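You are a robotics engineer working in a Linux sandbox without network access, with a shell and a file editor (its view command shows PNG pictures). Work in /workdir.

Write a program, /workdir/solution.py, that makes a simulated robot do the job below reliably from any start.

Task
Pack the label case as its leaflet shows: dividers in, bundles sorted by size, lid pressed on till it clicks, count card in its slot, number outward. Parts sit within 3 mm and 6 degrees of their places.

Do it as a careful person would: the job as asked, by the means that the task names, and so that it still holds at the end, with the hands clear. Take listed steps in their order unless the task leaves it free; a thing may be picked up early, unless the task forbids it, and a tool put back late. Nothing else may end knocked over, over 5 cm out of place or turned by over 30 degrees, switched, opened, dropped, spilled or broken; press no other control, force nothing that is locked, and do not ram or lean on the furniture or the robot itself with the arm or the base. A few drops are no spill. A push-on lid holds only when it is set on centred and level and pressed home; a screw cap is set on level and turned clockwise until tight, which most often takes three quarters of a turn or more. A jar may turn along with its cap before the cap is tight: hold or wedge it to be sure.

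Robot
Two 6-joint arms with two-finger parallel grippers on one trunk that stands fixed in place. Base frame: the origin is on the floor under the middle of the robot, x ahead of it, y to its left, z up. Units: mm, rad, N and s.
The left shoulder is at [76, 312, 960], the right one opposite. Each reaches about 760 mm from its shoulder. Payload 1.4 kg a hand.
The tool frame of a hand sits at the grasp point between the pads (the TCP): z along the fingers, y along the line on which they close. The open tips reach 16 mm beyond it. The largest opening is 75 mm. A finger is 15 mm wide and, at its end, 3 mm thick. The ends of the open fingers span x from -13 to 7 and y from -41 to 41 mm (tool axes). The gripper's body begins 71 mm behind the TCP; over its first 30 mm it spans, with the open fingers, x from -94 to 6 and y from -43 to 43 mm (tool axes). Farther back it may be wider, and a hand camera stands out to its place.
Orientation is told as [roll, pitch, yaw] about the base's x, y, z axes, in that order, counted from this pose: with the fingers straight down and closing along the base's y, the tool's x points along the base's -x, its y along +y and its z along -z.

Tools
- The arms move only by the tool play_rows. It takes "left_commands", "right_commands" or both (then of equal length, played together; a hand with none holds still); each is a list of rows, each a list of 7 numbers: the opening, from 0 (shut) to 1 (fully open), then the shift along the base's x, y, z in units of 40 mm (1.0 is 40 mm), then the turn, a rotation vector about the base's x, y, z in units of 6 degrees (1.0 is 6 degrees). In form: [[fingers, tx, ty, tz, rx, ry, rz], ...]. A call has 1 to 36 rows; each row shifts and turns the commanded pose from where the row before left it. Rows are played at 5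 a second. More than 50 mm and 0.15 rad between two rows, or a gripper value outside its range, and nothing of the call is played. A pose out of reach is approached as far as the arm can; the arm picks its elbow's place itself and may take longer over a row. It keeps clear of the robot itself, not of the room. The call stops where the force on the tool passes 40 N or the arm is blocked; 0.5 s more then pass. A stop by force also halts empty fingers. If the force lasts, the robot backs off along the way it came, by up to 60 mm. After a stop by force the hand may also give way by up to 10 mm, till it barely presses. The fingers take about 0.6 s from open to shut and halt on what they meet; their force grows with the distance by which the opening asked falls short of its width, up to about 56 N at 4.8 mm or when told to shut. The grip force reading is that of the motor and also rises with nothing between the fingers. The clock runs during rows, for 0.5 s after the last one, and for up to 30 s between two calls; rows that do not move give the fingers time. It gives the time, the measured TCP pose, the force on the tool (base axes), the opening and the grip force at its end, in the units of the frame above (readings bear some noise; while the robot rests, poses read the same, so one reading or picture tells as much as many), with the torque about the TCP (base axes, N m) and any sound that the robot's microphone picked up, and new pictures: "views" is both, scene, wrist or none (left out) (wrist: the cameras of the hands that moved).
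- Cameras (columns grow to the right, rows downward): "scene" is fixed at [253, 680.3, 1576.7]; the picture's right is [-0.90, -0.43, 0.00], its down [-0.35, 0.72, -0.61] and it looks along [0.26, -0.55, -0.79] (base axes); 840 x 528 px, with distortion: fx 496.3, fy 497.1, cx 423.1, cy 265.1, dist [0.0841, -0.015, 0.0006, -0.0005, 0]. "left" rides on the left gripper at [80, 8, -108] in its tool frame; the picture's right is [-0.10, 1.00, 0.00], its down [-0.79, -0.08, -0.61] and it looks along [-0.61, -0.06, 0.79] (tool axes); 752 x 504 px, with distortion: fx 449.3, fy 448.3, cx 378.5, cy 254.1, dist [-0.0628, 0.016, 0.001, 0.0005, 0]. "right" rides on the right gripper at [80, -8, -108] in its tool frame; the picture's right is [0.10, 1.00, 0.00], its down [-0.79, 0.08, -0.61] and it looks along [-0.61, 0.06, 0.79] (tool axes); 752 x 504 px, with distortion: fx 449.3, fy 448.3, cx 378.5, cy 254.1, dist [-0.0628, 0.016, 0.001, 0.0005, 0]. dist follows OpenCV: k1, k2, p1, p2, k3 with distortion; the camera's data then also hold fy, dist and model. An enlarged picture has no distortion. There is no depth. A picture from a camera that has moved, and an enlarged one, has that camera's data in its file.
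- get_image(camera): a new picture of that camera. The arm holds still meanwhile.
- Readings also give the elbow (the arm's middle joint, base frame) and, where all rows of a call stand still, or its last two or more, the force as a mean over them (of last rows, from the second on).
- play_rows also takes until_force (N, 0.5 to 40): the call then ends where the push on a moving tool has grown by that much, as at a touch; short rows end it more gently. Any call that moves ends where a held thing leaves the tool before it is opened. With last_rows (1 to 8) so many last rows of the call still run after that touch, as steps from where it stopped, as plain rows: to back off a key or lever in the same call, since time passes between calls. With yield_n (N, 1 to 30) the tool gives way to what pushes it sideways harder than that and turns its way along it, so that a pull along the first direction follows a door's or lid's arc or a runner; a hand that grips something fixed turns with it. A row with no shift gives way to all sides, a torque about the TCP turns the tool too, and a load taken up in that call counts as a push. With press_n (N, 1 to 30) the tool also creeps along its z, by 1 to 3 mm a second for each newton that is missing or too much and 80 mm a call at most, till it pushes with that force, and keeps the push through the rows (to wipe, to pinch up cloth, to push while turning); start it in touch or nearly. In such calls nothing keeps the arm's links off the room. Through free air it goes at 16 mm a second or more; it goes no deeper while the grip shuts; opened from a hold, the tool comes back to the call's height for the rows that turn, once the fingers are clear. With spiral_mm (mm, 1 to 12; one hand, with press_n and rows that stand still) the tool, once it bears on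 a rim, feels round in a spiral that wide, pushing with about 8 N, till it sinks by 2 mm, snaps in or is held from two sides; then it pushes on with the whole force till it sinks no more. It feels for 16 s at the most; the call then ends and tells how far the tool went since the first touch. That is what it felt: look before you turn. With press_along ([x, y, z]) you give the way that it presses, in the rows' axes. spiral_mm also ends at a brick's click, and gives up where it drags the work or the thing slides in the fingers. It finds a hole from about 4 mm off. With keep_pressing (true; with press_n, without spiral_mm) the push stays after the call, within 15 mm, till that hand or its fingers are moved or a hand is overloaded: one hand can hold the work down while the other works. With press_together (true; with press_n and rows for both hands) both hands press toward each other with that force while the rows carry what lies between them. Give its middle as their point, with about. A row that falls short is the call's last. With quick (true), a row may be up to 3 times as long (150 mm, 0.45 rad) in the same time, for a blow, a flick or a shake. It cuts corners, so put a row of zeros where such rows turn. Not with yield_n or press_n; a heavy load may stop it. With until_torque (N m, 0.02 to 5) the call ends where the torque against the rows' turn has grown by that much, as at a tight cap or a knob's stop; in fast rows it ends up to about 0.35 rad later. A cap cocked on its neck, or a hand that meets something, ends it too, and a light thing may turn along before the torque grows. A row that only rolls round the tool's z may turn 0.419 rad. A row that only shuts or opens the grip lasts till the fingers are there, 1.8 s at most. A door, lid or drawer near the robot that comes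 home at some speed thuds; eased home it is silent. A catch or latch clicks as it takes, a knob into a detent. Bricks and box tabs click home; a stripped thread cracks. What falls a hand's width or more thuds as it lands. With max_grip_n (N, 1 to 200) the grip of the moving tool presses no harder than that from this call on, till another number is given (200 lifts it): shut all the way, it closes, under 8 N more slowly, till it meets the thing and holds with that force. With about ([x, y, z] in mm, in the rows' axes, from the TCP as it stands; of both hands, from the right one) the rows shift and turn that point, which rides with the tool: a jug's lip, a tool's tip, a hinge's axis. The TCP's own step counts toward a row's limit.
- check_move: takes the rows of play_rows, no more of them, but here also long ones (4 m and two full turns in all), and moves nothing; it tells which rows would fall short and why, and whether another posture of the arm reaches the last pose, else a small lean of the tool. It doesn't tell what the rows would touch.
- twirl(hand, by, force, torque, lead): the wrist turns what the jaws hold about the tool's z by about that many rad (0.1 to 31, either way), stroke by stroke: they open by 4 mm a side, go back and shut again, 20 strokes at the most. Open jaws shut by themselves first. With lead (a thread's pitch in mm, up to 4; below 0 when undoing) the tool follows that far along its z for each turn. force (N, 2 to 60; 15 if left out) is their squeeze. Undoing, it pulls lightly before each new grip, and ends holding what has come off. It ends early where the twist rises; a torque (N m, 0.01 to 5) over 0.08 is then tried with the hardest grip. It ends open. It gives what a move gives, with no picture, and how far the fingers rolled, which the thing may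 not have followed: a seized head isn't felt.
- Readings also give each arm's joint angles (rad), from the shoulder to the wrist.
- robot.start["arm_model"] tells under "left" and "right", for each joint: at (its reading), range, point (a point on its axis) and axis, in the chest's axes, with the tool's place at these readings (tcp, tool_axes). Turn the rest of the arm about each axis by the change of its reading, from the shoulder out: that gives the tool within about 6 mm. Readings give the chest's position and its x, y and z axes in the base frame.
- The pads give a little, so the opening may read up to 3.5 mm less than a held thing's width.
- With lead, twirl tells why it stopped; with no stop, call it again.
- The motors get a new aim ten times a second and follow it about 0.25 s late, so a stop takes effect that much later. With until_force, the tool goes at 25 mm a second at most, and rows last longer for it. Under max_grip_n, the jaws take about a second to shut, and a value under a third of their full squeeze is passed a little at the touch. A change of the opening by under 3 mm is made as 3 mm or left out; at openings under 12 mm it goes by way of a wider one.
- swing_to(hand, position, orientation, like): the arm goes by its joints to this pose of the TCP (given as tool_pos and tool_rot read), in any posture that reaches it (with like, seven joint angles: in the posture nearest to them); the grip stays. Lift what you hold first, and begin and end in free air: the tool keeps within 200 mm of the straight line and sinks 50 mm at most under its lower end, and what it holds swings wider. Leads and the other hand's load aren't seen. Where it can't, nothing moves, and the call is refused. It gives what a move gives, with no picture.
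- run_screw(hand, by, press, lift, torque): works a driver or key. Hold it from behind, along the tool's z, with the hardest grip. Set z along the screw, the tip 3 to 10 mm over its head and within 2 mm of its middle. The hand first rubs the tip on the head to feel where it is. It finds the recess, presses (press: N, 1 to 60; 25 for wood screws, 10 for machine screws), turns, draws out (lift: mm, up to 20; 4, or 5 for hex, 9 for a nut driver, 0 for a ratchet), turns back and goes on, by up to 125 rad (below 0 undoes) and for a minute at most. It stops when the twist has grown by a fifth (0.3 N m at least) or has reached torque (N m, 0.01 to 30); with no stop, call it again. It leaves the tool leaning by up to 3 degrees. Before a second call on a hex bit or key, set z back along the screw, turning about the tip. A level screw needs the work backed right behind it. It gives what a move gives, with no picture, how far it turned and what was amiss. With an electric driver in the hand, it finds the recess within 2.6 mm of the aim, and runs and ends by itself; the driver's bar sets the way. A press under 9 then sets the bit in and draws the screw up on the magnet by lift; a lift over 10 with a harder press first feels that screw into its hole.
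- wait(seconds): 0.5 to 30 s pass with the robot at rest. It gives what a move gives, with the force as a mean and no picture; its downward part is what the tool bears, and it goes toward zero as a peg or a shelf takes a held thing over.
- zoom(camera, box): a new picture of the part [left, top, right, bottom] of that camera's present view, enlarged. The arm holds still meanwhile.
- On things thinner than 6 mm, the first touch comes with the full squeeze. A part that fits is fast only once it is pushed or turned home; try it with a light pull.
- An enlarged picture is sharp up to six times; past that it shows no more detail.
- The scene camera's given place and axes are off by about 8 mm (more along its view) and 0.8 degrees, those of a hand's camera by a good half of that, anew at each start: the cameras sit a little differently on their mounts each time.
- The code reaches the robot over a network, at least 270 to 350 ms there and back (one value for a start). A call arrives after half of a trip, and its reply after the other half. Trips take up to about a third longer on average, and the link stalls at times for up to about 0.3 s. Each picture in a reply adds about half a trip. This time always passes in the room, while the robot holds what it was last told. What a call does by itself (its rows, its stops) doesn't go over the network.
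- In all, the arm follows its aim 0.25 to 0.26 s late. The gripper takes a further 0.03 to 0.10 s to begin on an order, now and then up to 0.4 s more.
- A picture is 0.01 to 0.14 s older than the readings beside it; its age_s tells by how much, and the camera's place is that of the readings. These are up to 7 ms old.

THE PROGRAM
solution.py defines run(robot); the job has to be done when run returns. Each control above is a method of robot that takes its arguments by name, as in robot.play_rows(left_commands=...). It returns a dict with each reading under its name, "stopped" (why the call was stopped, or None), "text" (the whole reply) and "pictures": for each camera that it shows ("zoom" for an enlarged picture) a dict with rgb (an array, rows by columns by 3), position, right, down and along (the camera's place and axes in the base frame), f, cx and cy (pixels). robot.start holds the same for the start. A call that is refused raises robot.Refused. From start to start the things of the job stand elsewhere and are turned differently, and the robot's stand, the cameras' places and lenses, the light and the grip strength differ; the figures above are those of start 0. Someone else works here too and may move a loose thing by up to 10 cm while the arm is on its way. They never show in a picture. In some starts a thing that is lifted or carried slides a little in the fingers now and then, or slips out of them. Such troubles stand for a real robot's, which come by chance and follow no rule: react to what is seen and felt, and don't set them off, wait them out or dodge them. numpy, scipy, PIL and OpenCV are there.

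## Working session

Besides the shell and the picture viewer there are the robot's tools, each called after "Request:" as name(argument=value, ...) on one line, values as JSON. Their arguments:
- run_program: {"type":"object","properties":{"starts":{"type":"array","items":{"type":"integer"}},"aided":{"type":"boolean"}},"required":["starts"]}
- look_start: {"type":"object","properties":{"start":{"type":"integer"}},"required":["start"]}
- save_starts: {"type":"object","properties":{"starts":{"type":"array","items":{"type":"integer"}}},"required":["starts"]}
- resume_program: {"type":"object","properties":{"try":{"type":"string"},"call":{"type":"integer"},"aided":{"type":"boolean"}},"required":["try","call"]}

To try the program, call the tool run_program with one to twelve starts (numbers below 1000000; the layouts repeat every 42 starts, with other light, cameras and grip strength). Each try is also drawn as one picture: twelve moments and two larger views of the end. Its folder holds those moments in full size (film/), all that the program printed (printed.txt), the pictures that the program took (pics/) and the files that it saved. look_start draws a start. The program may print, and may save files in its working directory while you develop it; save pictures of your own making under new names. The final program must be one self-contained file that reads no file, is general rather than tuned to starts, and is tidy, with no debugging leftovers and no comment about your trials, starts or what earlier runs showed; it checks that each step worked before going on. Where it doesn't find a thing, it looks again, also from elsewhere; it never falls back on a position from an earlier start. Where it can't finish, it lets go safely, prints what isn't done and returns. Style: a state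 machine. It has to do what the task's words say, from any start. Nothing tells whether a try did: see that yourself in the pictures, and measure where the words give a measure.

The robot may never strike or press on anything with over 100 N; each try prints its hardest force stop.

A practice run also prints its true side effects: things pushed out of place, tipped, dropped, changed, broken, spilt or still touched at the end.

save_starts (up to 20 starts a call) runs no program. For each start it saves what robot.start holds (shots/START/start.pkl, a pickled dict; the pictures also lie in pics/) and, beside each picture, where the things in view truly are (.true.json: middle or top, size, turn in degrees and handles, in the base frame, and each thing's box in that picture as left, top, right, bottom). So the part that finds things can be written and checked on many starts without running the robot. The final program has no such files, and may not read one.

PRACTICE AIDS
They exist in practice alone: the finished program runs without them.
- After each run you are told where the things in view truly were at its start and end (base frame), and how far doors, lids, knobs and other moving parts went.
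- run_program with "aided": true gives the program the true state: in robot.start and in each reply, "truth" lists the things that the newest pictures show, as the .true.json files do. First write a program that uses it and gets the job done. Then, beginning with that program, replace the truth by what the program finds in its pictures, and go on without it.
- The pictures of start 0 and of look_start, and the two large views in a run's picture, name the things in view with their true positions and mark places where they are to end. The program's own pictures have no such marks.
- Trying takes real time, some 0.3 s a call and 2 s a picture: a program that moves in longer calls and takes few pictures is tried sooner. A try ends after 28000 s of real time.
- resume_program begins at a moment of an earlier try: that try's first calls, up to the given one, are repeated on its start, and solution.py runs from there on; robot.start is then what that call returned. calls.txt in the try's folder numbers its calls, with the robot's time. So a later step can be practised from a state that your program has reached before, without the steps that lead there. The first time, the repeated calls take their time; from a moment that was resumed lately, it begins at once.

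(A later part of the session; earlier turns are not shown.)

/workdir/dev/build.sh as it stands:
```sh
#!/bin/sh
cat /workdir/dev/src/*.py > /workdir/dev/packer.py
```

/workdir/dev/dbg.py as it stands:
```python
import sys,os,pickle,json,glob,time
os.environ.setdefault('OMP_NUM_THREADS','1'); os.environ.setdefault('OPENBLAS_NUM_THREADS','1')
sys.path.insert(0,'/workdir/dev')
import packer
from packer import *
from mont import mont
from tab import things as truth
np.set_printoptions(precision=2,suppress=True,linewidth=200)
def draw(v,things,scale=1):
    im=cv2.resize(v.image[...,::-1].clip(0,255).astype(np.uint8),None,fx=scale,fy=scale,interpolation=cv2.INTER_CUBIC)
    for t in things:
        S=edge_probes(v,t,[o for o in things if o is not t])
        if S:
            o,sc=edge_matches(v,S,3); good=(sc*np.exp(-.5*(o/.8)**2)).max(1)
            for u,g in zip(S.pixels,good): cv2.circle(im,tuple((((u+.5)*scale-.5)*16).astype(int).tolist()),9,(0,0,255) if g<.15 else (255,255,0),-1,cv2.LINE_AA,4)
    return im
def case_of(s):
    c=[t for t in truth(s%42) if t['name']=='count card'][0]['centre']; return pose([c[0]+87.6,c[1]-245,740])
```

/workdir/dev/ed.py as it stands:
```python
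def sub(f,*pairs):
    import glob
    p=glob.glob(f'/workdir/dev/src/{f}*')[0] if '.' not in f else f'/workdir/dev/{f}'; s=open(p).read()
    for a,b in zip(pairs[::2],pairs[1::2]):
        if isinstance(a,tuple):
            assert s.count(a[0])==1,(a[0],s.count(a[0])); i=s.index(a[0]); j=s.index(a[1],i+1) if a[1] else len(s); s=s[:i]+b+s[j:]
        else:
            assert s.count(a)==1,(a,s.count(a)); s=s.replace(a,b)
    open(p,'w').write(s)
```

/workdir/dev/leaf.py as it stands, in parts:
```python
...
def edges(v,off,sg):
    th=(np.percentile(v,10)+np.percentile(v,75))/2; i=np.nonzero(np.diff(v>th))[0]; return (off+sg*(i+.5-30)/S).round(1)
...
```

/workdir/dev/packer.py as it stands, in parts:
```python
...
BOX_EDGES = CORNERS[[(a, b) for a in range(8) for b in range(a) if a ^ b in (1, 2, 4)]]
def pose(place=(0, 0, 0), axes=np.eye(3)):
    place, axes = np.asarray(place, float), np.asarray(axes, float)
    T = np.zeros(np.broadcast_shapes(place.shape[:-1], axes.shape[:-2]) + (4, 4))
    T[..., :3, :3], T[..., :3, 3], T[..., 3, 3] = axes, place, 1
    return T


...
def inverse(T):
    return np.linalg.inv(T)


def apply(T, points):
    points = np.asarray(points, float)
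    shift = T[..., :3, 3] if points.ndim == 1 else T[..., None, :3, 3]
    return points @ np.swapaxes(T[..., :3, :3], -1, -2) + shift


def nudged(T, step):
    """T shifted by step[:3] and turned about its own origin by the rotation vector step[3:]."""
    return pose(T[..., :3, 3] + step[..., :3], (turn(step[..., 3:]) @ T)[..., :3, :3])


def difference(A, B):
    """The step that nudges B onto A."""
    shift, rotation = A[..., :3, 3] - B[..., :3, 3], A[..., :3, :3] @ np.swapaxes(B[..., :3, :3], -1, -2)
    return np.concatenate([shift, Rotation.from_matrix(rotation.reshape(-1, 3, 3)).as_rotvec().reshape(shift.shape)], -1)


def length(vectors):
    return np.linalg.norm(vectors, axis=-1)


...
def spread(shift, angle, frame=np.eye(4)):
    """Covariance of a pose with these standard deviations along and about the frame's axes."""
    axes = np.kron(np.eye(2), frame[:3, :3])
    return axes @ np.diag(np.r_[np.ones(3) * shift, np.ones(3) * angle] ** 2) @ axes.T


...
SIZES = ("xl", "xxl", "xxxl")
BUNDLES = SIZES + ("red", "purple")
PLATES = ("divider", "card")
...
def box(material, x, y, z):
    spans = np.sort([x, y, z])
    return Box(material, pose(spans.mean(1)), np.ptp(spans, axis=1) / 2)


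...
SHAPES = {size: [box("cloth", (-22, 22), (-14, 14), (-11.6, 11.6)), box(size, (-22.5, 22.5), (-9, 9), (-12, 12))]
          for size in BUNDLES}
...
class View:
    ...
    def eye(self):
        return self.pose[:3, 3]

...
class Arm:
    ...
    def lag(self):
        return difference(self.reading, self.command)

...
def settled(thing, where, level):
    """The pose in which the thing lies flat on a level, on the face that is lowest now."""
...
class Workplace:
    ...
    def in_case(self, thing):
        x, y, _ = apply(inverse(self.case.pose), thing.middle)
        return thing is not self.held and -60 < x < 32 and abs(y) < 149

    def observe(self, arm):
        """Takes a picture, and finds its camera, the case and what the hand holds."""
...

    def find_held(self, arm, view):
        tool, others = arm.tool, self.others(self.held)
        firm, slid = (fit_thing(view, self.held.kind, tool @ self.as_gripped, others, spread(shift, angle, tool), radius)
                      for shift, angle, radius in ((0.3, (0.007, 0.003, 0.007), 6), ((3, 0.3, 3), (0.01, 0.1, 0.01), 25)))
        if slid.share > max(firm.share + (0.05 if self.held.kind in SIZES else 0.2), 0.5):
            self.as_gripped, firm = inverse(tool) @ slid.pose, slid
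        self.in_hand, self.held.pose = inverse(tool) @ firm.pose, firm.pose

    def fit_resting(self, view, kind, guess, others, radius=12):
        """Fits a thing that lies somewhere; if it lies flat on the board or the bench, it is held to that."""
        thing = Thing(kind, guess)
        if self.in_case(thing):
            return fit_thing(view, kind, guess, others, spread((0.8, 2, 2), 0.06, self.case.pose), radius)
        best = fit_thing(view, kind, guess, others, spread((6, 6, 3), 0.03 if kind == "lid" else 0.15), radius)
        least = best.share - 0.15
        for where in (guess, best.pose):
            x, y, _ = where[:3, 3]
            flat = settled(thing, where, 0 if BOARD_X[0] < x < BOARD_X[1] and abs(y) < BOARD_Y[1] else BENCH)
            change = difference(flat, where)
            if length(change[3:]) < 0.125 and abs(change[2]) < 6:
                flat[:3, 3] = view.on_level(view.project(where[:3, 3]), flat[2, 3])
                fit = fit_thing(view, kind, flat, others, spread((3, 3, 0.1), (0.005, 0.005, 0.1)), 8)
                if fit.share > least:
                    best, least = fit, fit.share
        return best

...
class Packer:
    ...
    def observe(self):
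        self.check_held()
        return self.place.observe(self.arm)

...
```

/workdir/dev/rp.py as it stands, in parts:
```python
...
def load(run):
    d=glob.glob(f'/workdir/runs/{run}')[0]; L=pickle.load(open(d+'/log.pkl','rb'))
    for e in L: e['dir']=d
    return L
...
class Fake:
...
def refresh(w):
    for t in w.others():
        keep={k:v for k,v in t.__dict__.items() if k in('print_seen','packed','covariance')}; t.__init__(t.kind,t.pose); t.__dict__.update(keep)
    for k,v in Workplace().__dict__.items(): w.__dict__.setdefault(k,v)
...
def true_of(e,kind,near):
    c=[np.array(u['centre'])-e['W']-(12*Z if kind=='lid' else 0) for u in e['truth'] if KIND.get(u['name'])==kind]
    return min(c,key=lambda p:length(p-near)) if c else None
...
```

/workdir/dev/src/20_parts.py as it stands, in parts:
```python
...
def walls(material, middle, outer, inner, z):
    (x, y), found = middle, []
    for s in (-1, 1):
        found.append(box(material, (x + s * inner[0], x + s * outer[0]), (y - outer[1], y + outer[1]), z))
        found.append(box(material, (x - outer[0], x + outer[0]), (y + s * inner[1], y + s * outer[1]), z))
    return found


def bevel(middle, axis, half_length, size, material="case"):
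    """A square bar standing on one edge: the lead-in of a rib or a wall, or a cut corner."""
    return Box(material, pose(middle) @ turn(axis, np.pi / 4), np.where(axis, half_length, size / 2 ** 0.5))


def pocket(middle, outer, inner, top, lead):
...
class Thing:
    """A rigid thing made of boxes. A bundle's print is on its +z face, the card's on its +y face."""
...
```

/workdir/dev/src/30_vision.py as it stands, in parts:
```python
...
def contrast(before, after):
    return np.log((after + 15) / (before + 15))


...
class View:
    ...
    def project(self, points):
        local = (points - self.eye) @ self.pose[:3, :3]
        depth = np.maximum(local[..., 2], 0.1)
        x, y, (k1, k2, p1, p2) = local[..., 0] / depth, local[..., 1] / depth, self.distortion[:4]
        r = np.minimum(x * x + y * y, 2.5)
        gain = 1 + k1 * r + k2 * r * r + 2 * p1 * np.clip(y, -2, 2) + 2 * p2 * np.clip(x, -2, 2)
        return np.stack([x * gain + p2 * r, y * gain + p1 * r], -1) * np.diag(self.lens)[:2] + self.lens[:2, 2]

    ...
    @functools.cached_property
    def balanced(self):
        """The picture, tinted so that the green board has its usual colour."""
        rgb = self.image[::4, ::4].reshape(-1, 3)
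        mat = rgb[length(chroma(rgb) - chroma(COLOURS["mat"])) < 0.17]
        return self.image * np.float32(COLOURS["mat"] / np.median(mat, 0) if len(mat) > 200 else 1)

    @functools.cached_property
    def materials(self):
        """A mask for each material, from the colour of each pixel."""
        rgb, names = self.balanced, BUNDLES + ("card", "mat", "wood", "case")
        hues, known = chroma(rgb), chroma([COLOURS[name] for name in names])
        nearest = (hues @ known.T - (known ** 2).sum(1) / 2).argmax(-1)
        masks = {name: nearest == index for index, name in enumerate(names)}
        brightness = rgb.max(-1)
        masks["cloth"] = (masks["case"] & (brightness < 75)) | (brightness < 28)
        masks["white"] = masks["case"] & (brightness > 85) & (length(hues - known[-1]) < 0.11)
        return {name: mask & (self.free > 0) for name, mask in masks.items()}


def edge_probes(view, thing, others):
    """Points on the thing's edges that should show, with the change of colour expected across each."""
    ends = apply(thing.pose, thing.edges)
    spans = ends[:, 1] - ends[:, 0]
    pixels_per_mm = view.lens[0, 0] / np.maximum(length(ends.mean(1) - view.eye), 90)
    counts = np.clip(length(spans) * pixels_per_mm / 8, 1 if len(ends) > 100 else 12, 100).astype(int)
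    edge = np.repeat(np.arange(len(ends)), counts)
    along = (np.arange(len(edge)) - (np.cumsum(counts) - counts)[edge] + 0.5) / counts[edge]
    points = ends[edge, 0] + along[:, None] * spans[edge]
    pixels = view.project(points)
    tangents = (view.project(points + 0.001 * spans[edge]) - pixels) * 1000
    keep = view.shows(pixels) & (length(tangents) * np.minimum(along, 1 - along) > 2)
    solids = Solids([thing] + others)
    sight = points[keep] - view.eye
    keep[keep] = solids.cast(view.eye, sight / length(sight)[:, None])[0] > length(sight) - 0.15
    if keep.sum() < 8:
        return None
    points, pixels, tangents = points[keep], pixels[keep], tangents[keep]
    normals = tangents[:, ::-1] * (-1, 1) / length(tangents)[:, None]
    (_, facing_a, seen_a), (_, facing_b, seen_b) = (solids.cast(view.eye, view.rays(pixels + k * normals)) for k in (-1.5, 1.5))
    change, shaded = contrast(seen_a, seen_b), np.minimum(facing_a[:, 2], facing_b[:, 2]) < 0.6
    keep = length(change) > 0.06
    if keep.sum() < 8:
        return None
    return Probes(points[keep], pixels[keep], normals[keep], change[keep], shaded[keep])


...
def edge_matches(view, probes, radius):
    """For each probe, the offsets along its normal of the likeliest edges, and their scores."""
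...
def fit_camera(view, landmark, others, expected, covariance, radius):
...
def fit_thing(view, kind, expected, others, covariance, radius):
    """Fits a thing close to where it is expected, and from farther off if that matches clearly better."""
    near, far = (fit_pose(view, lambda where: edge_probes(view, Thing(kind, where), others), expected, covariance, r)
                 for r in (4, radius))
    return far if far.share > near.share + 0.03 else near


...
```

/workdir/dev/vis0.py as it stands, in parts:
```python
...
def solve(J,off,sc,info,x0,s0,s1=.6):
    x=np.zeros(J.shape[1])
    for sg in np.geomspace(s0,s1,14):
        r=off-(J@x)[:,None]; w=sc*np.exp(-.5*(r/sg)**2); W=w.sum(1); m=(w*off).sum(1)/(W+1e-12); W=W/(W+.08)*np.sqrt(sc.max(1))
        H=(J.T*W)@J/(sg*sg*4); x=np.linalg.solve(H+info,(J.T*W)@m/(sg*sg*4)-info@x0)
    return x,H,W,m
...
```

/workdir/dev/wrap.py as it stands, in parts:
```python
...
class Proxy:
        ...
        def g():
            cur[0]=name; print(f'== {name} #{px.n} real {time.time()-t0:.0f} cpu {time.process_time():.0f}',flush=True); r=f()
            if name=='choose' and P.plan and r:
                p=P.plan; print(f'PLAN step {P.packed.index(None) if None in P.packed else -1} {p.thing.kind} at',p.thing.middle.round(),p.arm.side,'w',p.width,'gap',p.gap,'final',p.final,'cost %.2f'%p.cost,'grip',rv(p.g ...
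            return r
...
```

View /workdir/pics/m1.png

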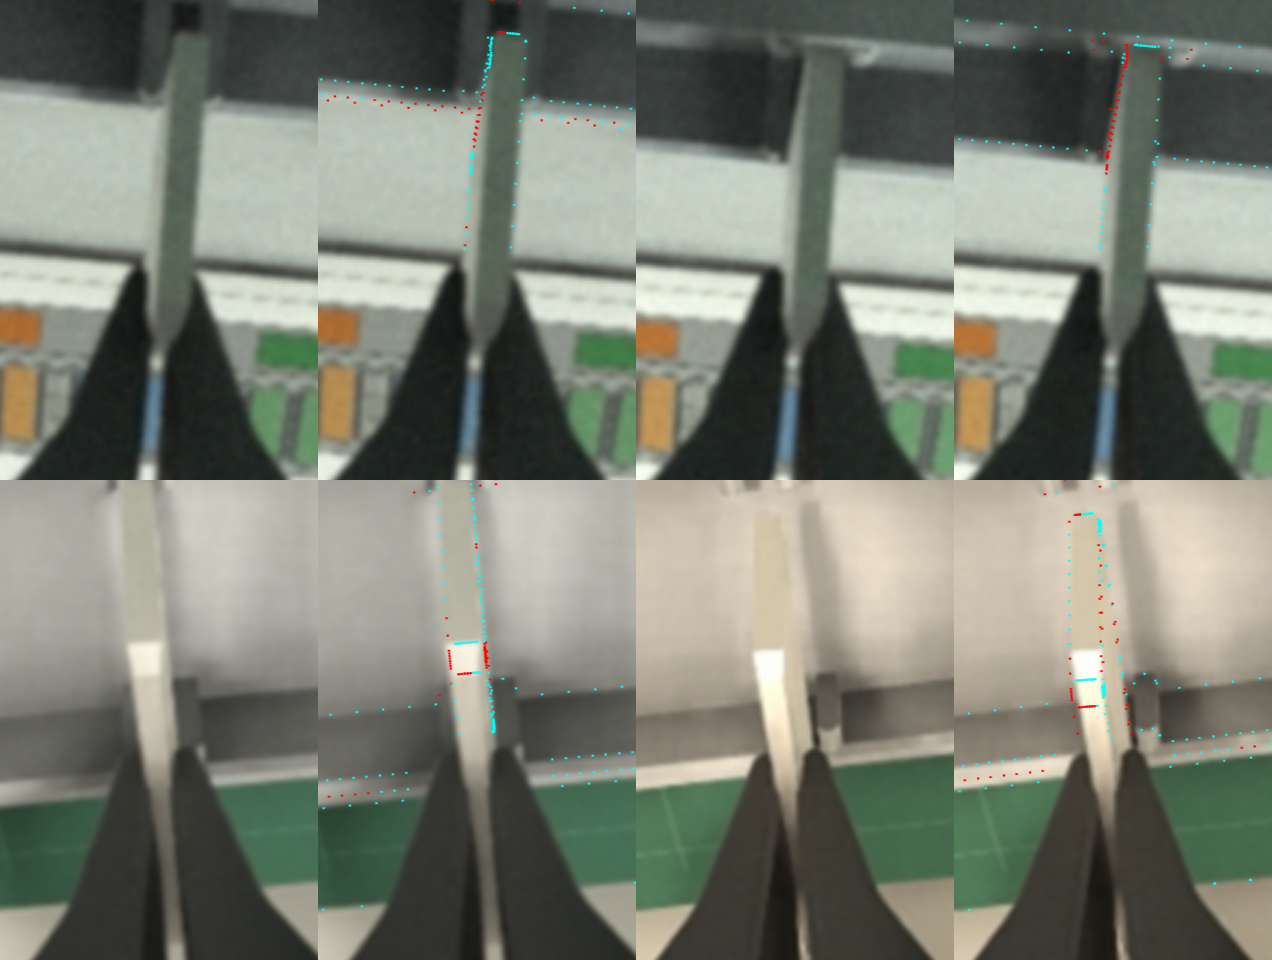

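```bash
cd /workdir/dev && python3 - <<'E'
from ed import sub
sub('30',
"    counts = np.clip(length(spans) * pixels_per_mm / 8, 1 if len(ends) > 100 else 12, 100).astype(int)",
"    sizes = length(spans) * pixels_per_mm\n    counts = np.clip(sizes / 8, 1 if len(ends) > 100 else np.clip(sizes / 2.5, 1, 12), 100).astype(int)")
sub('50',
('    def find_held','    def fit_resting'),
'''    def find_held(self, arm, view):
        tool, others = arm.tool, self.others(self.held)
        firm, slid = (fit_thing(view, self.held.kind, tool @ self.as_gripped, others, spread(shift, angle, tool), radius)
                      for shift, angle, radius in ((0.3, (0.007, 0.003, 0.007), 6), ((3, 0.3, 3), (0.01, 0.1, 0.01), 25)))
        if slid.share > max(firm.share + (0.05 if self.held.kind in SIZES else 0.4), 0.5):
            self.as_gripped, firm = inverse(tool) @ slid.pose, slid
        self.in_hand, self.held.pose = inverse(tool) @ firm.pose, firm.pose

''')
E
sh build.sh; cat > ba0.py <<'E'
# collects edge measurements for the bundle adjustment
from rp import *
fcase=packer.find_case; packer.find_case=lambda v,m: fcase(v,m) if m=='station' else None
D=[]
for run in sys.argv[1:]:
    L=load(run); touched=False; grip=None; seen=0
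    for i,e in enumerate(L):
        w,a=pickle.loads(e['state']); a.robot=Fake(e); refresh(w)
        if w.held:
            if grip is None: grip,seen=w.as_gripped,0
            w.as_gripped=w.in_hand=grip; seen+=1
            touched|=a.lag[2]>3 or (a.tool@grip)[2,3]<29
            if seen>4 and w.held.kind!='lid' or seen>10: continue
        else:
            grip=None
            if e['st']=='search': continue
        v=w.observe(a); items=[]
        for t in w.others():
            tr=None
            if t.kind not in('board','case'):
                tr=true_of(e,t.kind,t.middle)
                if tr is None or length(tr-t.middle)>4.5 or length(t.middle-v.eye)>330 or (t.kind in BUNDLES and t is not w.held and length(t.middle-v.eye)>200 and np.random.rand()<.6): continue
                if t is not w.held:
                    f=w.fit_resting(v,t.kind,t.pose,w.others(t))
                    if f.share<.5 or length(f.pose[:3,3]-tr)>4: continue
                    t.pose=f.pose
            vv=copy.copy(v)
            if t.kind=='case':
                f=fit_camera(v,t,w.others(t),v.pose,spread(1,.004),6); vv.pose=f.pose
            S=edge_probes(vv,t,w.others(t))
            if not S: continue
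            o,sc=edge_matches(vv,S,3); g=sc*np.exp(-.5*(o/1.5)**2); k=g.argmax(1); r=np.arange(len(k)); ok=g[r,k]>.15
            loc=apply(inverse(t.pose),S.points[ok]); A=t.edges[:,0]; sp=t.edges[:,1]-A
            al=np.clip(((loc[:,None]-A)*sp).sum(2)/(sp*sp).sum(1),0,1); ed=length(loc[:,None]-A-al[...,None]*sp).argmin(1) if len(loc) else np.zeros(0,int)
            items.append(dict(kind=t.kind,pose=t.pose,true=tr,held=t is w.held,incase=t.kind not in('board','case') and w.in_case(t),edge=ed,along=al[np.arange(len(ed)),ed],px=(S.pixels+o[r,k][:,None]*S.normals)[ok],n=S.normals[ok],br=S.contrast.mean(1)[ok]))
        v.image=v.free=None; v.__dict__.pop('balanced',0); v.__dict__.pop('materials',0)
        D.append(dict(run=run,i=i,view=v,items=items,touched=touched,side=a.side,joints=a.joints))
    print(run,len(D),flush=True)
pickle.dump(D,open('/workdir/dev/ba.pkl','wb'))
E
time python3 ba0.py 015_start1 015_start6 015_start14 016_start46 016_start48 016_start51 016_start52 016_start55 016_start56 016_start58 016_start61 | tail -1
cat > ba1.py <<'E'
from rp import *
import scipy.sparse as sp, scipy.sparse.linalg as sl
D=pickle.load(open('/workdir/dev/ba.pkl','rb'))
exec(open('/workdir/dev/ba_model.py').read())
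RK=('board','case','b','divider','card','lid'); P.update({'r_'+k:0. for k in RK+('holder','band','handle')},bloom=0.,dz=0.,cx=0.,cy=0.,liddz=0.)
sig={k:.7 for k in P}; sig.update({k:(2 if 'r' in sys.argv else 1e-3) for k in P if k[:2]=='r_'},bloom=1 if 'b' in sys.argv else 1e-3)
names=list(P); P0=dict(P); kd=lambda k:'b' if k in BUNDLES else k
def model(P):
    out={}
    for k,b in shapes(P).items(): SHAPES['_']=b; out[k]=Thing('_',pose()).edges
    return out
INW={}; RN={}
for k,bs in shapes(P).items():
    top=BOX_EDGES[(BOX_EDGES[:,:,2]>0).all(1)]; n=[]; rn=[]
    for j,b in enumerate(bs):
        for e in (BOX_EDGES if b.half[2]>.5 else top):
            m=e.mean(0); n.append([b.pose[:3,a]*m[a] for a in range(3) if m[a]]); rn.append(names.index('r_'+('holder' if k=='board' and j>1 else 'band' if k=='b' and j else 'handle' if k=='lid' and b.material=='case' else k)) if b.half[2]>.5 or k=='board' else -1)
    INW[k]=np.array(n); RN[k]=np.array(rn)
N=len(names)
for d in D:
    d['ix']=N; N+=6; d['p0']=d['view'].pose
    for t in d['items']:
        t['p0']=t['pose']
        if t['kind']!='board': t['ix']=N; N+=6
for it in range(7):
    E=model(P); dE={n:model({**P,n:P[n]+.01}) for n in names[:-14]}; dE={k:np.stack([(dE[n][k]-E[k])/.01 for n in dE],-1) for k in E}
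    rows=[]; res=[]; stat={}
    def add(r,blocks):
        M=sp.lil_matrix((len(r),N)) if 0 else None; I=[];J=[];V=[]
        for c,B in blocks: i,j=np.nonzero(B); I.append(i);J.append(j+c);V.append(B[i,j])
        rows.append(sp.csr_matrix((np.concatenate(V),(np.concatenate(I),np.concatenate(J))),shape=(len(r),N))); res.append(r)
    for d in D:
        v=d['view']; s=np.r_[[3.]*3,[.015]*3]; add(difference(v.pose,d['p0'])/s,[(d['ix'],np.diag(1/s))])
        for t in d['items']:
            k=kd(t['kind']); e,al=t['edge'],t['along'][:,None]; R=t['pose'][:3,:3]
            if k=='case':
                s=np.array([3,3,.02,1e-4,1e-4,.02] if d['touched'] else [.02,.02,.02,1e-4,1e-4,1e-4]); ref=t['p0'] if d['touched'] else pose([P['cx'],P['cy'],0])
                add(difference(t['pose'],ref)/s,[(t['ix'],np.diag(1/s)),(names.index('cx'),-np.diag(1/s)[:,:2]*(not d['touched']))])
            elif k!='board':
                flat=not t['held'] and not t['incase'] and np.abs(R[2]).max()>.995 and k not in PLATES; ref=settled(Thing(t['kind'],0),t['p0'],0) if flat else t['p0'].copy(); ref[:3,3]=t['true']+(P['dz']+P['liddz']*(k=='lid'))*Z
                s=np.array([.6,.6,.1,.002,.002,.05] if flat else [.4,.4,.4,.02,.02,.05] if t['held'] else [.6,.6,.6,.02,.02,.05]); r=difference(t['pose'],ref); t['err']=r[:3]
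                add(r/s,[(t['ix'],np.diag(1/s)),(names.index('dz'),-np.diag(1/s)[:,2:3]),(names.index('liddz'),-np.diag(1/s)[:,2:3]*(k=='lid'))])
            if not len(e): continue
            X_=apply(t['pose'],E[k][e,0]*(1-al)+E[k][e,1]*al); u=v.project(X_); S=((v.project(X_+.05*np.eye(3)[:,None])-u)*t['n']).sum(2).T/.05
            ab=np.einsum('nij,nj->ni',INW[k][e],S@R)/length(S)[:,None]; kk=np.where(ab[:,0]*ab[:,1]>0,1-1/np.maximum(abs(ab.sum(1)),1),.29); Jr=-kk*ab.sum(1)*length(S)*(RN[k][e]>=0)
            JP=np.zeros((len(e),len(names))); JP[:,:-14]=np.einsum('nj,njp->np',S@R,dE[k][e,0]*(1-al[...,None])+dE[k][e,1]*al[...,None]); JP[np.arange(len(e)),RN[k][e]]+=Jr; JP[:,names.index('bloom')]=-t['br']
            r=((u-t['px'])*t['n']).sum(1)+Jr*np.array([P[n] for n in names])[RN[k][e]]-P['bloom']*t['br']; t['r']=r; t['S']=S@R; stat.setdefault(k,[]).append(r)
            cnt=np.bincount(e)[e]; w=(1/np.sqrt(1+(r/.7)**2)/.5/np.sqrt(1+cnt/3))[:,None]
            B=[(0,JP*w),(d['ix'],-np.c_[S,np.cross(X_-v.eye,S)]*w)]
            if k!='board': B.append((t['ix'],np.c_[S,np.cross(X_-t['pose'][:3,3],S)]*w))
            add(r*w[:,0],B)
    s=np.array([sig[n] for n in names]); add(np.array([P[n]-P0[n] for n in names])/s,[(0,np.diag(1/s))])
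    J=sp.vstack(rows).tocsc(); r=np.concatenate(res); lu=sl.splu((J.T@J).tocsc()); x=-lu.solve(J.T@r)
    if it in(0,6): print(int(r@r),{k:round(float(np.median(abs(np.concatenate(q)))),3) for k,q in stat.items()})
    for i,n in enumerate(names): P[n]+=x[i]
    for d in D:
        d['view'].pose=nudged(d['view'].pose,x[d['ix']:d['ix']+6])
        for t in d['items']:
            if 'ix' in t: t['pose']=nudged(t['pose'],x[t['ix']:t['ix']+6])
sd=np.sqrt(np.diag(lu.solve(np.eye(N,len(names)))))
print('; '.join(f'{n} {P[n]:.2f}({P[n]-P0[n]:+.1f})'+'?'*int(s>.15) for n,s in zip(names,sd) if sig[n]>.01))
pickle.dump((D,P,E),open('/workdir/dev/ba_out.pkl','wb'))
E
cat > ba_model.py <<'E'
P=dict(bx0=-257.6,bx1=72.4,by=320.,bench=-10.,h0=-87.6,h1=-32.6,h2=22.4,hy=245.,hox=8.,hoy=29.1,hix=2.2,hiy=25.6,hz=11.1,
 px0=-59.9,px1=31.5,py=148.5,floor=3.3,lx=31.7,ledge=7.1,ox=26.9,oy=143.8,ix=23.3,iy=140.5,rim=16.6,lead=1.5,
 sx=-50.8,sy=-116.5,sox=6.1,soy=27.1,six=1.4,siy=22.5,srim=14.6,slead=1.4,d0=76.8,d1=-20.25,rib=3.4,ribw=1.6,ribx=19.8,ribz=15.1,
 stx=-45.9,st0=111.1,st1=28.2,st2=-55.2,stw=10.1,stl=24.1,stz=3.7,clx=22.,cly=14.,clz=11.6,bax=22.5,bay=9.,baz=12.,dx=23.,dy=1.5,dzz=13.,dc=1.8,cax=22.,cay=1.,caz=20.,
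 lidx=30.3,lidy=147.3,lid0=-12.3,lid1=12.3,hax=7.,hay=28.,haz=36.2)
def shapes(P):
    globals().update({'_'+k:v for k,v in P.items()}); packer.FLOOR=_floor
    board=[box("mat",(_bx0,_bx1),(-_by,_by),(-.5,0)),box("wood",(_bx0,_bx1),(-_by,_by),(_bench,-.1))]
    for m in(_h0,_h1,_h2): board+=walls("wood",(m,_hy),(_hox,_hoy),(_hix,_hiy),(0,_hz))
    c=[box("case",(_px0,_px1),(-_py,_py),(0,_floor))]+walls("case",(0,0),(_lx,_py),(26,143),(1,_ledge))+pocket((0,0),(_ox,_oy),(_ix,_iy),_rim,_lead)+pocket((_sx,_sy),(_sox,_soy),(_six,_siy),_srim,_slead)
    for y,side,end in itertools.product((_d0,_d1),(-_rib,_rib),(-1,1)):
        c.append(box("case",(end*_ribx,end*24),(y+side-_ribw,y+side+_ribw),(_floor,_ribz))); c.append(bevel((end*(24+_ribx)/2,y+side,_ribz),X,(24-_ribx)/2,_ribw))
    for size,y in zip(SIZES,(_st0,_st1,_st2)): c.append(box(size,(_stx-_stw,_stx+_stw),(y-_stl,y+_stl),(_stz-.4,_stz)))
    s=lambda a:(-a,a)
    return dict(board=board,case=c,b=[box("cloth",s(_clx),s(_cly),s(_clz)),box('xl',s(_bax),s(_bay),s(_baz))],
      divider=[box("white",s(_dx),s(_dy),s(_dzz-_dc)),box("white",s(_dx-_dc),s(_dy),s(_dzz)),*(bevel((x,0,z),Y,_dy,_dc,"white") for x in s(_dx-_dc) for z in s(_dzz-_dc))],
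      card=[box("card",s(_cax),s(_cay),s(_caz))],lid=[box("glass",s(_lidx),s(_lidy),(_lid0,_lid1)),box("case",s(_hax),s(_hay),(_lid1,_haz))])
E
time (python3 ba1.py > /tmp/a.txt & python3 ba1.py r b; wait; cat /tmp/a.txt)
```

```text
016_start61 385
869018 {'board': 0.15, 'case': 0.414, 'b': 0.165, 'lid': 0.378, 'card': 0.113, 'divider': 0.41}
20210 {'board': 0.106, 'case': 0.155, 'b': 0.117, 'lid': 0.368, 'card': 0.094, 'divider': 0.324}
bx0 -257.78(-0.2); bx1 72.62(+0.2); by 320.28(+0.3); bench -10.13(-0.1); h0 -87.64(-0.0); h1 -32.72(-0.1); h2 22.23(-0.2); hy 244.96(-0.0); hox 8.03(+0.0); hoy 29.05(-0.0); hix 2.63(+0.4); hiy 25.56(-0.0); hz 11.01(-0.1); px0 -59.66(+0.2); px1 31.56(+0.1); py 148.19(-0.3); floor 3.76(+0.5); lx 31.70(-0.0); ledge 7.71(+0.6); ox 26.65(-0.2); oy 143.47(-0.3); ix 23.57(+0.3); iy 140.25(-0.3); rim 16.88(+0.3); lead 1.20(-0.3); sx -50.63(+0.2); sy -116.32(+0.2); sox 6.02(-0.1); soy 27.07(-0.0); six 1.45(+0.0); siy 22.76(+0.3); srim 14.93(+0.3); slead 1.19(-0.2); d0 76.60(-0.2); d1 -20.17(+0.1); rib 3.39(-0.0); ribw 1.53(-0.1); ribx 19.60(-0.2); ribz 15.78(+0.7); stx -45.65(+0.3); st0 110.91(-0.2); st1 28.16(-0.0); st2 -55.08(+0.1); stw 10.06(-0.0); stl 24.07(-0.0); stz 4.01(+0.3); clx 22.35(+0.3); cly 13.99(-0.0); clz 11.74(+0.1); bax 22.33(-0.2); bay 8.85(-0.1); baz 11.80(-0.2); dx 23.32(+0.3); dy 1.42(-0.1); dzz 13.28(+0.3); dc 1.88(+0.1); cax 21.88(-0.1); cay 1.03(+0.0); caz 19.86(-0.1)?; lidx 30.59(+0.3); lidy 147.32(+0.0); lid0 -12.01(+0.3)?; lid1 12.57(+0.3)?; hax 6.83(-0.2); hay 27.56(-0.4); haz 35.71(-0.5)?; r_board 1.85(+1.8); r_case 0.03(+0.0); r_b 0.82(+0.8); r_divider 0.32(+0.3); r_card -0.01(-0.0)?; r_lid 0.76(+0.8)?; r_holder -0.02(-0.0); r_band -0.05(-0.1); r_handle -0.18(-0.2)?; bloom 0.11(+0.1); dz -0.17(-0.2); cx -0.62(-0.6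); cy -0.05(-0.1); liddz 0.63(+0.6)?
869018 {'board': 0.15, 'case': 0.414, 'b': 0.165, 'lid': 0.378, 'card': 0.113, 'divider': 0.41}
20834 {'board': 0.136, 'case': 0.158, 'b': 0.126, 'lid': 0.37, 'card': 0.087, 'divider': 0.32}
bx0 -257.34(+0.3); bx1 71.59(-0.8); by 319.48(-0.5); bench -9.99(+0.0); h0 -87.61(-0.0); h1 -32.69(-0.1); h2 22.25(-0.2); hy 244.97(-0.0); hox 8.03(+0.0); hoy 29.05(-0.0); hix 2.59(+0.4); hiy 25.52(-0.1); hz 11.01(-0.1); px0 -59.70(+0.2); px1 31.52(+0.0); py 148.18(-0.3); floor 3.94(+0.6); lx 31.70(+0.0); ledge 7.80(+0.7); ox 26.66(-0.2); oy 143.44(-0.4); ix 23.55(+0.3); iy 140.22(-0.3); rim 16.99(+0.4); lead 1.20(-0.3); sx -50.62(+0.2); sy -116.30(+0.2); sox 6.02(-0.1); soy 27.06(-0.0); six 1.44(+0.0); siy 22.75(+0.2); srim 15.03(+0.4); slead 1.19(-0.2); d0 76.61(-0.2); d1 -20.17(+0.1); rib 3.39(-0.0); ribw 1.53(-0.1); ribx 19.61(-0.2); ribz 15.87(+0.8); stx -45.64(+0.3); st0 110.91(-0.2); st1 28.16(-0.0); st2 -55.08(+0.1); stw 10.05(-0.1); stl 24.05(-0.0); stz 4.11(+0.4); clx 22.10(+0.1); cly 13.83(-0.2); clz 11.45(-0.2); bax 22.34(-0.2); bay 8.88(-0.1); baz 11.76(-0.2); dx 23.23(+0.2); dy 1.36(-0.1); dzz 13.16(+0.2); dc 1.88(+0.1); cax 21.87(-0.1); cay 1.02(+0.0); caz 19.73(-0.3)?; lidx 30.39(+0.1); lidy 147.12(-0.2); lid0 -11.81(+0.5)?; lid1 12.34(+0.0)?; hax 6.87(-0.1); hay 27.59(-0.4); haz 35.71(-0.5)?; dz 0.01(+0.0); cx -0.62(-0.6); cy -0.03(-0.0); liddz 0.58(+0.6)?
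real	2m5.927s
user	2m5.066s
sys	0m0.603s

real	0m34.473s
user	1m3.371s
sys	0m3.499s
```

```bash
cd /workdir && ls && ls dev dev/src runs && wc -l dev/src/*.py && cat dev/build.sh dev/stub.py dev/wrap.py
```

```text
dev
pics
runs
shots
solution.py
start0
dev:
P1.pkl
V.pkl
V2.pkl
__pycache__
a1.py
a2.py
a3.py
b1.py
ba.pkl
ba0.py
ba1.py
ba_model.py
ba_out.pkl
build.sh
cal0.py
cal1.py
cal2.py
dbg.py
ed.py
ex.py
ex2.py
f0.py
f1.py
found.pkl
hl.py
kin.py
leaf.py
mont.py
packer.py
plot.py
rp.py
self.pkl
sh.sh
src
stub.py
t1.py
t2.py
t3.py
t4.py
t5.py
t6.py
t7.py
t8.py
tab.py
vis0.py
wrap.py

dev/src:
10_geometry.py
20_parts.py
30_vision.py
40_arm.py
50_workplace.py
60_planning.py
70_packer.py

runs:
002_start1
005_start2
005_start41
006_start12
006_start2
007_start1
008_start1
008_start3
009_start14
009_start3
009_start4
009_start5
010_start0
011_start0
011_start1
012_start1
012_start3
013_start1
013_start3
014_start1
014_start3
015_start1
015_start14
015_start4
015_start6
016_start46
016_start48
016_start51
016_start52
016_start55
016_start56
016_start58
016_start61
   72 dev/src/10_geometry.py
  152 dev/src/20_parts.py
  317 dev/src/30_vision.py
  183 dev/src/40_arm.py
  166 dev/src/50_workplace.py
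  213 dev/src/60_planning.py
  278 dev/src/70_packer.py
 1381 total
#!/bin/sh
cat /workdir/dev/src/*.py > /workdir/dev/packer.py
import sys; sys.path.insert(0,'/workdir/dev')
from wrap import run_logged
def run(robot): run_logged(robot)
"""Development wrapper: logs states, calls and snapshots."""
from dbg import *
import contextlib,traceback
KIND={'divider':'divider','count card':'card','case lid':'lid','l label bundle':'red','spare label bundle':'purple','label case':'case',**{k+' label bundle':k for k in SIZES}}
class Proxy:
    def __init__(s,r): s.r=r; s.start=r.start; s.Refused=r.Refused; s.n=0; s.pics={'left':0,'right':0,'scene':0,'zoom':0}; s.truth=None; s.last=None
    def __getattr__(s,name):
        if name.startswith('__') or name=='r': raise AttributeError(name)
        def f(**kw):
            o=getattr(s.r,name)(**kw); s.n+=1
            for c in o.get('pictures',{}): s.pics[c]+=1; s.last=(c,s.pics[c],{k:v for k,v in o['pictures'][c].items() if k!='rgb'}); s.truth=o.get('truth')
            if name=='play_rows':
                h='left' if 'left_commands' in kw else 'right'; rows=np.array(kw[h+'_commands'])
                extra={k:v for k,v in o.items() if not k.startswith(('left','right','chest')) and k not in('text','stopped','clock','truth','pictures')}
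                print(f"   #{s.n} t{o['clock']} {h[0]} n{len(rows)} g{rows[0,0]*75:.0f} d",rows[:,1:4].sum(0)*40,'w',o[h+'_grip_width'],o[h+'_grasp_force'],'F',o[h+'_force'],{k:v for k,v in kw.items() if 'comm' not in k} or '',('STOP '+o['stopped']) if o['stopped'] else '',('EXTRA '+str(extra)) if extra else '')
            return o
        return f
def rv(T): return np.degrees(Rotation.from_matrix(T[:3,:3]).as_euler('xyz'))
def snap(place,arm):
    a=copy.copy(arm); a.robot=None; a.reply=None; return pickle.dumps((place,a))
def run_logged(robot,main=None):
    px=Proxy(robot); log=[]; W=None
    if 'truth' in robot.start:
        c=[t for t in robot.start['truth'] if t['name']=='green work board']
        if c: W=np.array(c[0]['centre'])+[92.6,0,0]
    P=Packer(px); obs=Workplace.observe; t0=time.time()
    def observe(self,arm):
        b=snap(self,arm); v=obs(self,arm); log.append(dict(state=b,pic=px.last,truth=px.truth,W=W,call=px.n,st=cur[0]))
        line=f'  L{len(log)-1} #{px.n} tool {arm.tool[:3,3]} lag {arm.lag[2]:.1f} case {self.case.middle[:2]} {rv(self.case.pose)[2]:.2f} '+' '.join(notes); notes.clear()
        if self.held and P.plan: d=difference(self.held.pose,P.target()); e=difference(self.in_hand,inverse(P.plan.grip)); line+=f' off {d[:3]} {np.degrees(d[3:])} slide {e[:3]} {np.degrees(e[4]):.1f}'+err(self.held)
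        print(line); return v
    def err(t):
        if W is None or not px.truth: return ''
        c=[t.middle-(np.array(u['centre'])-W-(12*Z if t.kind=='lid' else 0)) for u in px.truth if KIND.get(u['name'])==t.kind]
        return f' ERR {min(c,key=length).round(1)}' if c else ''
    notes=[]; cur=['']; fc=packer.fit_camera; ft=packer.fit_thing; fa=Workplace.find_again; ts=Workplace.take_stock; lastfit=[None]
    def fit_camera_(v,l,*a): f=fc(v,l,*a); notes.append(f'{l.kind[0]}{f.share:.2f}/{f.count}'); return f
    fr=Workplace.fit_resting
    def fr_(*a): f=lastfit[0]=fr(*a); return f
    Workplace.fit_resting=fr_
    def fit_thing_(v,k,*a):
        f=ft(v,k,*a)
        if sys._getframe(2).f_code.co_name=='find_held': notes.append(f'h{f.share:.2f}/{f.count}')
        return f
    def find_again_(self,v,t):
        p=t.pose; r=fa(self,v,t); d=difference(t.pose,p)
        if sys._getframe(1).f_code.co_name!='take_stock' or r is False: print(f'  again {t.kind} {r} {lastfit[0].share:.2f}/{lastfit[0].count} at',t.middle,rv(t.pose).round(),'moved',d[:3],np.degrees(d[3:]).round(1),err(t))
        return r
    def take_stock_(self,v,*a):
        old=list(self.things); t=time.process_time(); ts(self,v,*a)
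        for t_ in self.things:
            if t_ not in old: print('  new',t_.kind,t_.middle,rv(t_.pose).round(),t_.print_seen,err(t_))
    packer.fit_camera=fit_camera_; packer.fit_thing=fit_thing_; Workplace.observe=observe; Workplace.find_again=find_again_; Workplace.take_stock=take_stock_
    def wrap(name):
        f=getattr(P,name)
        def g():
            cur[0]=name; print(f'== {name} #{px.n} real {time.time()-t0:.0f} cpu {time.process_time():.0f}',flush=True); r=f()
            if name=='choose' and P.plan and r:
                p=P.plan; print(f'PLAN step {P.packed.index(None) if None in P.packed else -1} {p.thing.kind} at',p.thing.middle.round(),p.arm.side,'w',p.width,'gap',p.gap,'final',p.final,'cost %.2f'%p.cost,'grip',rv(p.grip@FINGERS_DOWN).round(),'skew %.0f'%np.degrees(length(difference(p.grip,p.approach)[3:])),'target',p.target[:3,3].round(),rv(p.target).round())
            return r
        g.__name__=name; setattr(P,name,g)
    import inspect,re
    src=inspect.getsource(Packer); 
    for n in re.findall(r'def (\w+)\(self\)',src[src.index('# States.'):src.index('# Actions')]): wrap(n)
    with open('out.txt','w') as f, contextlib.redirect_stdout(f):
        try: (main or Packer.run)(P)
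        except Exception: traceback.print_exc(file=f)
    pickle.dump(log,open('log.pkl','wb')); print(open('out.txt').read().splitlines()[-1][:200],P.tries)
```

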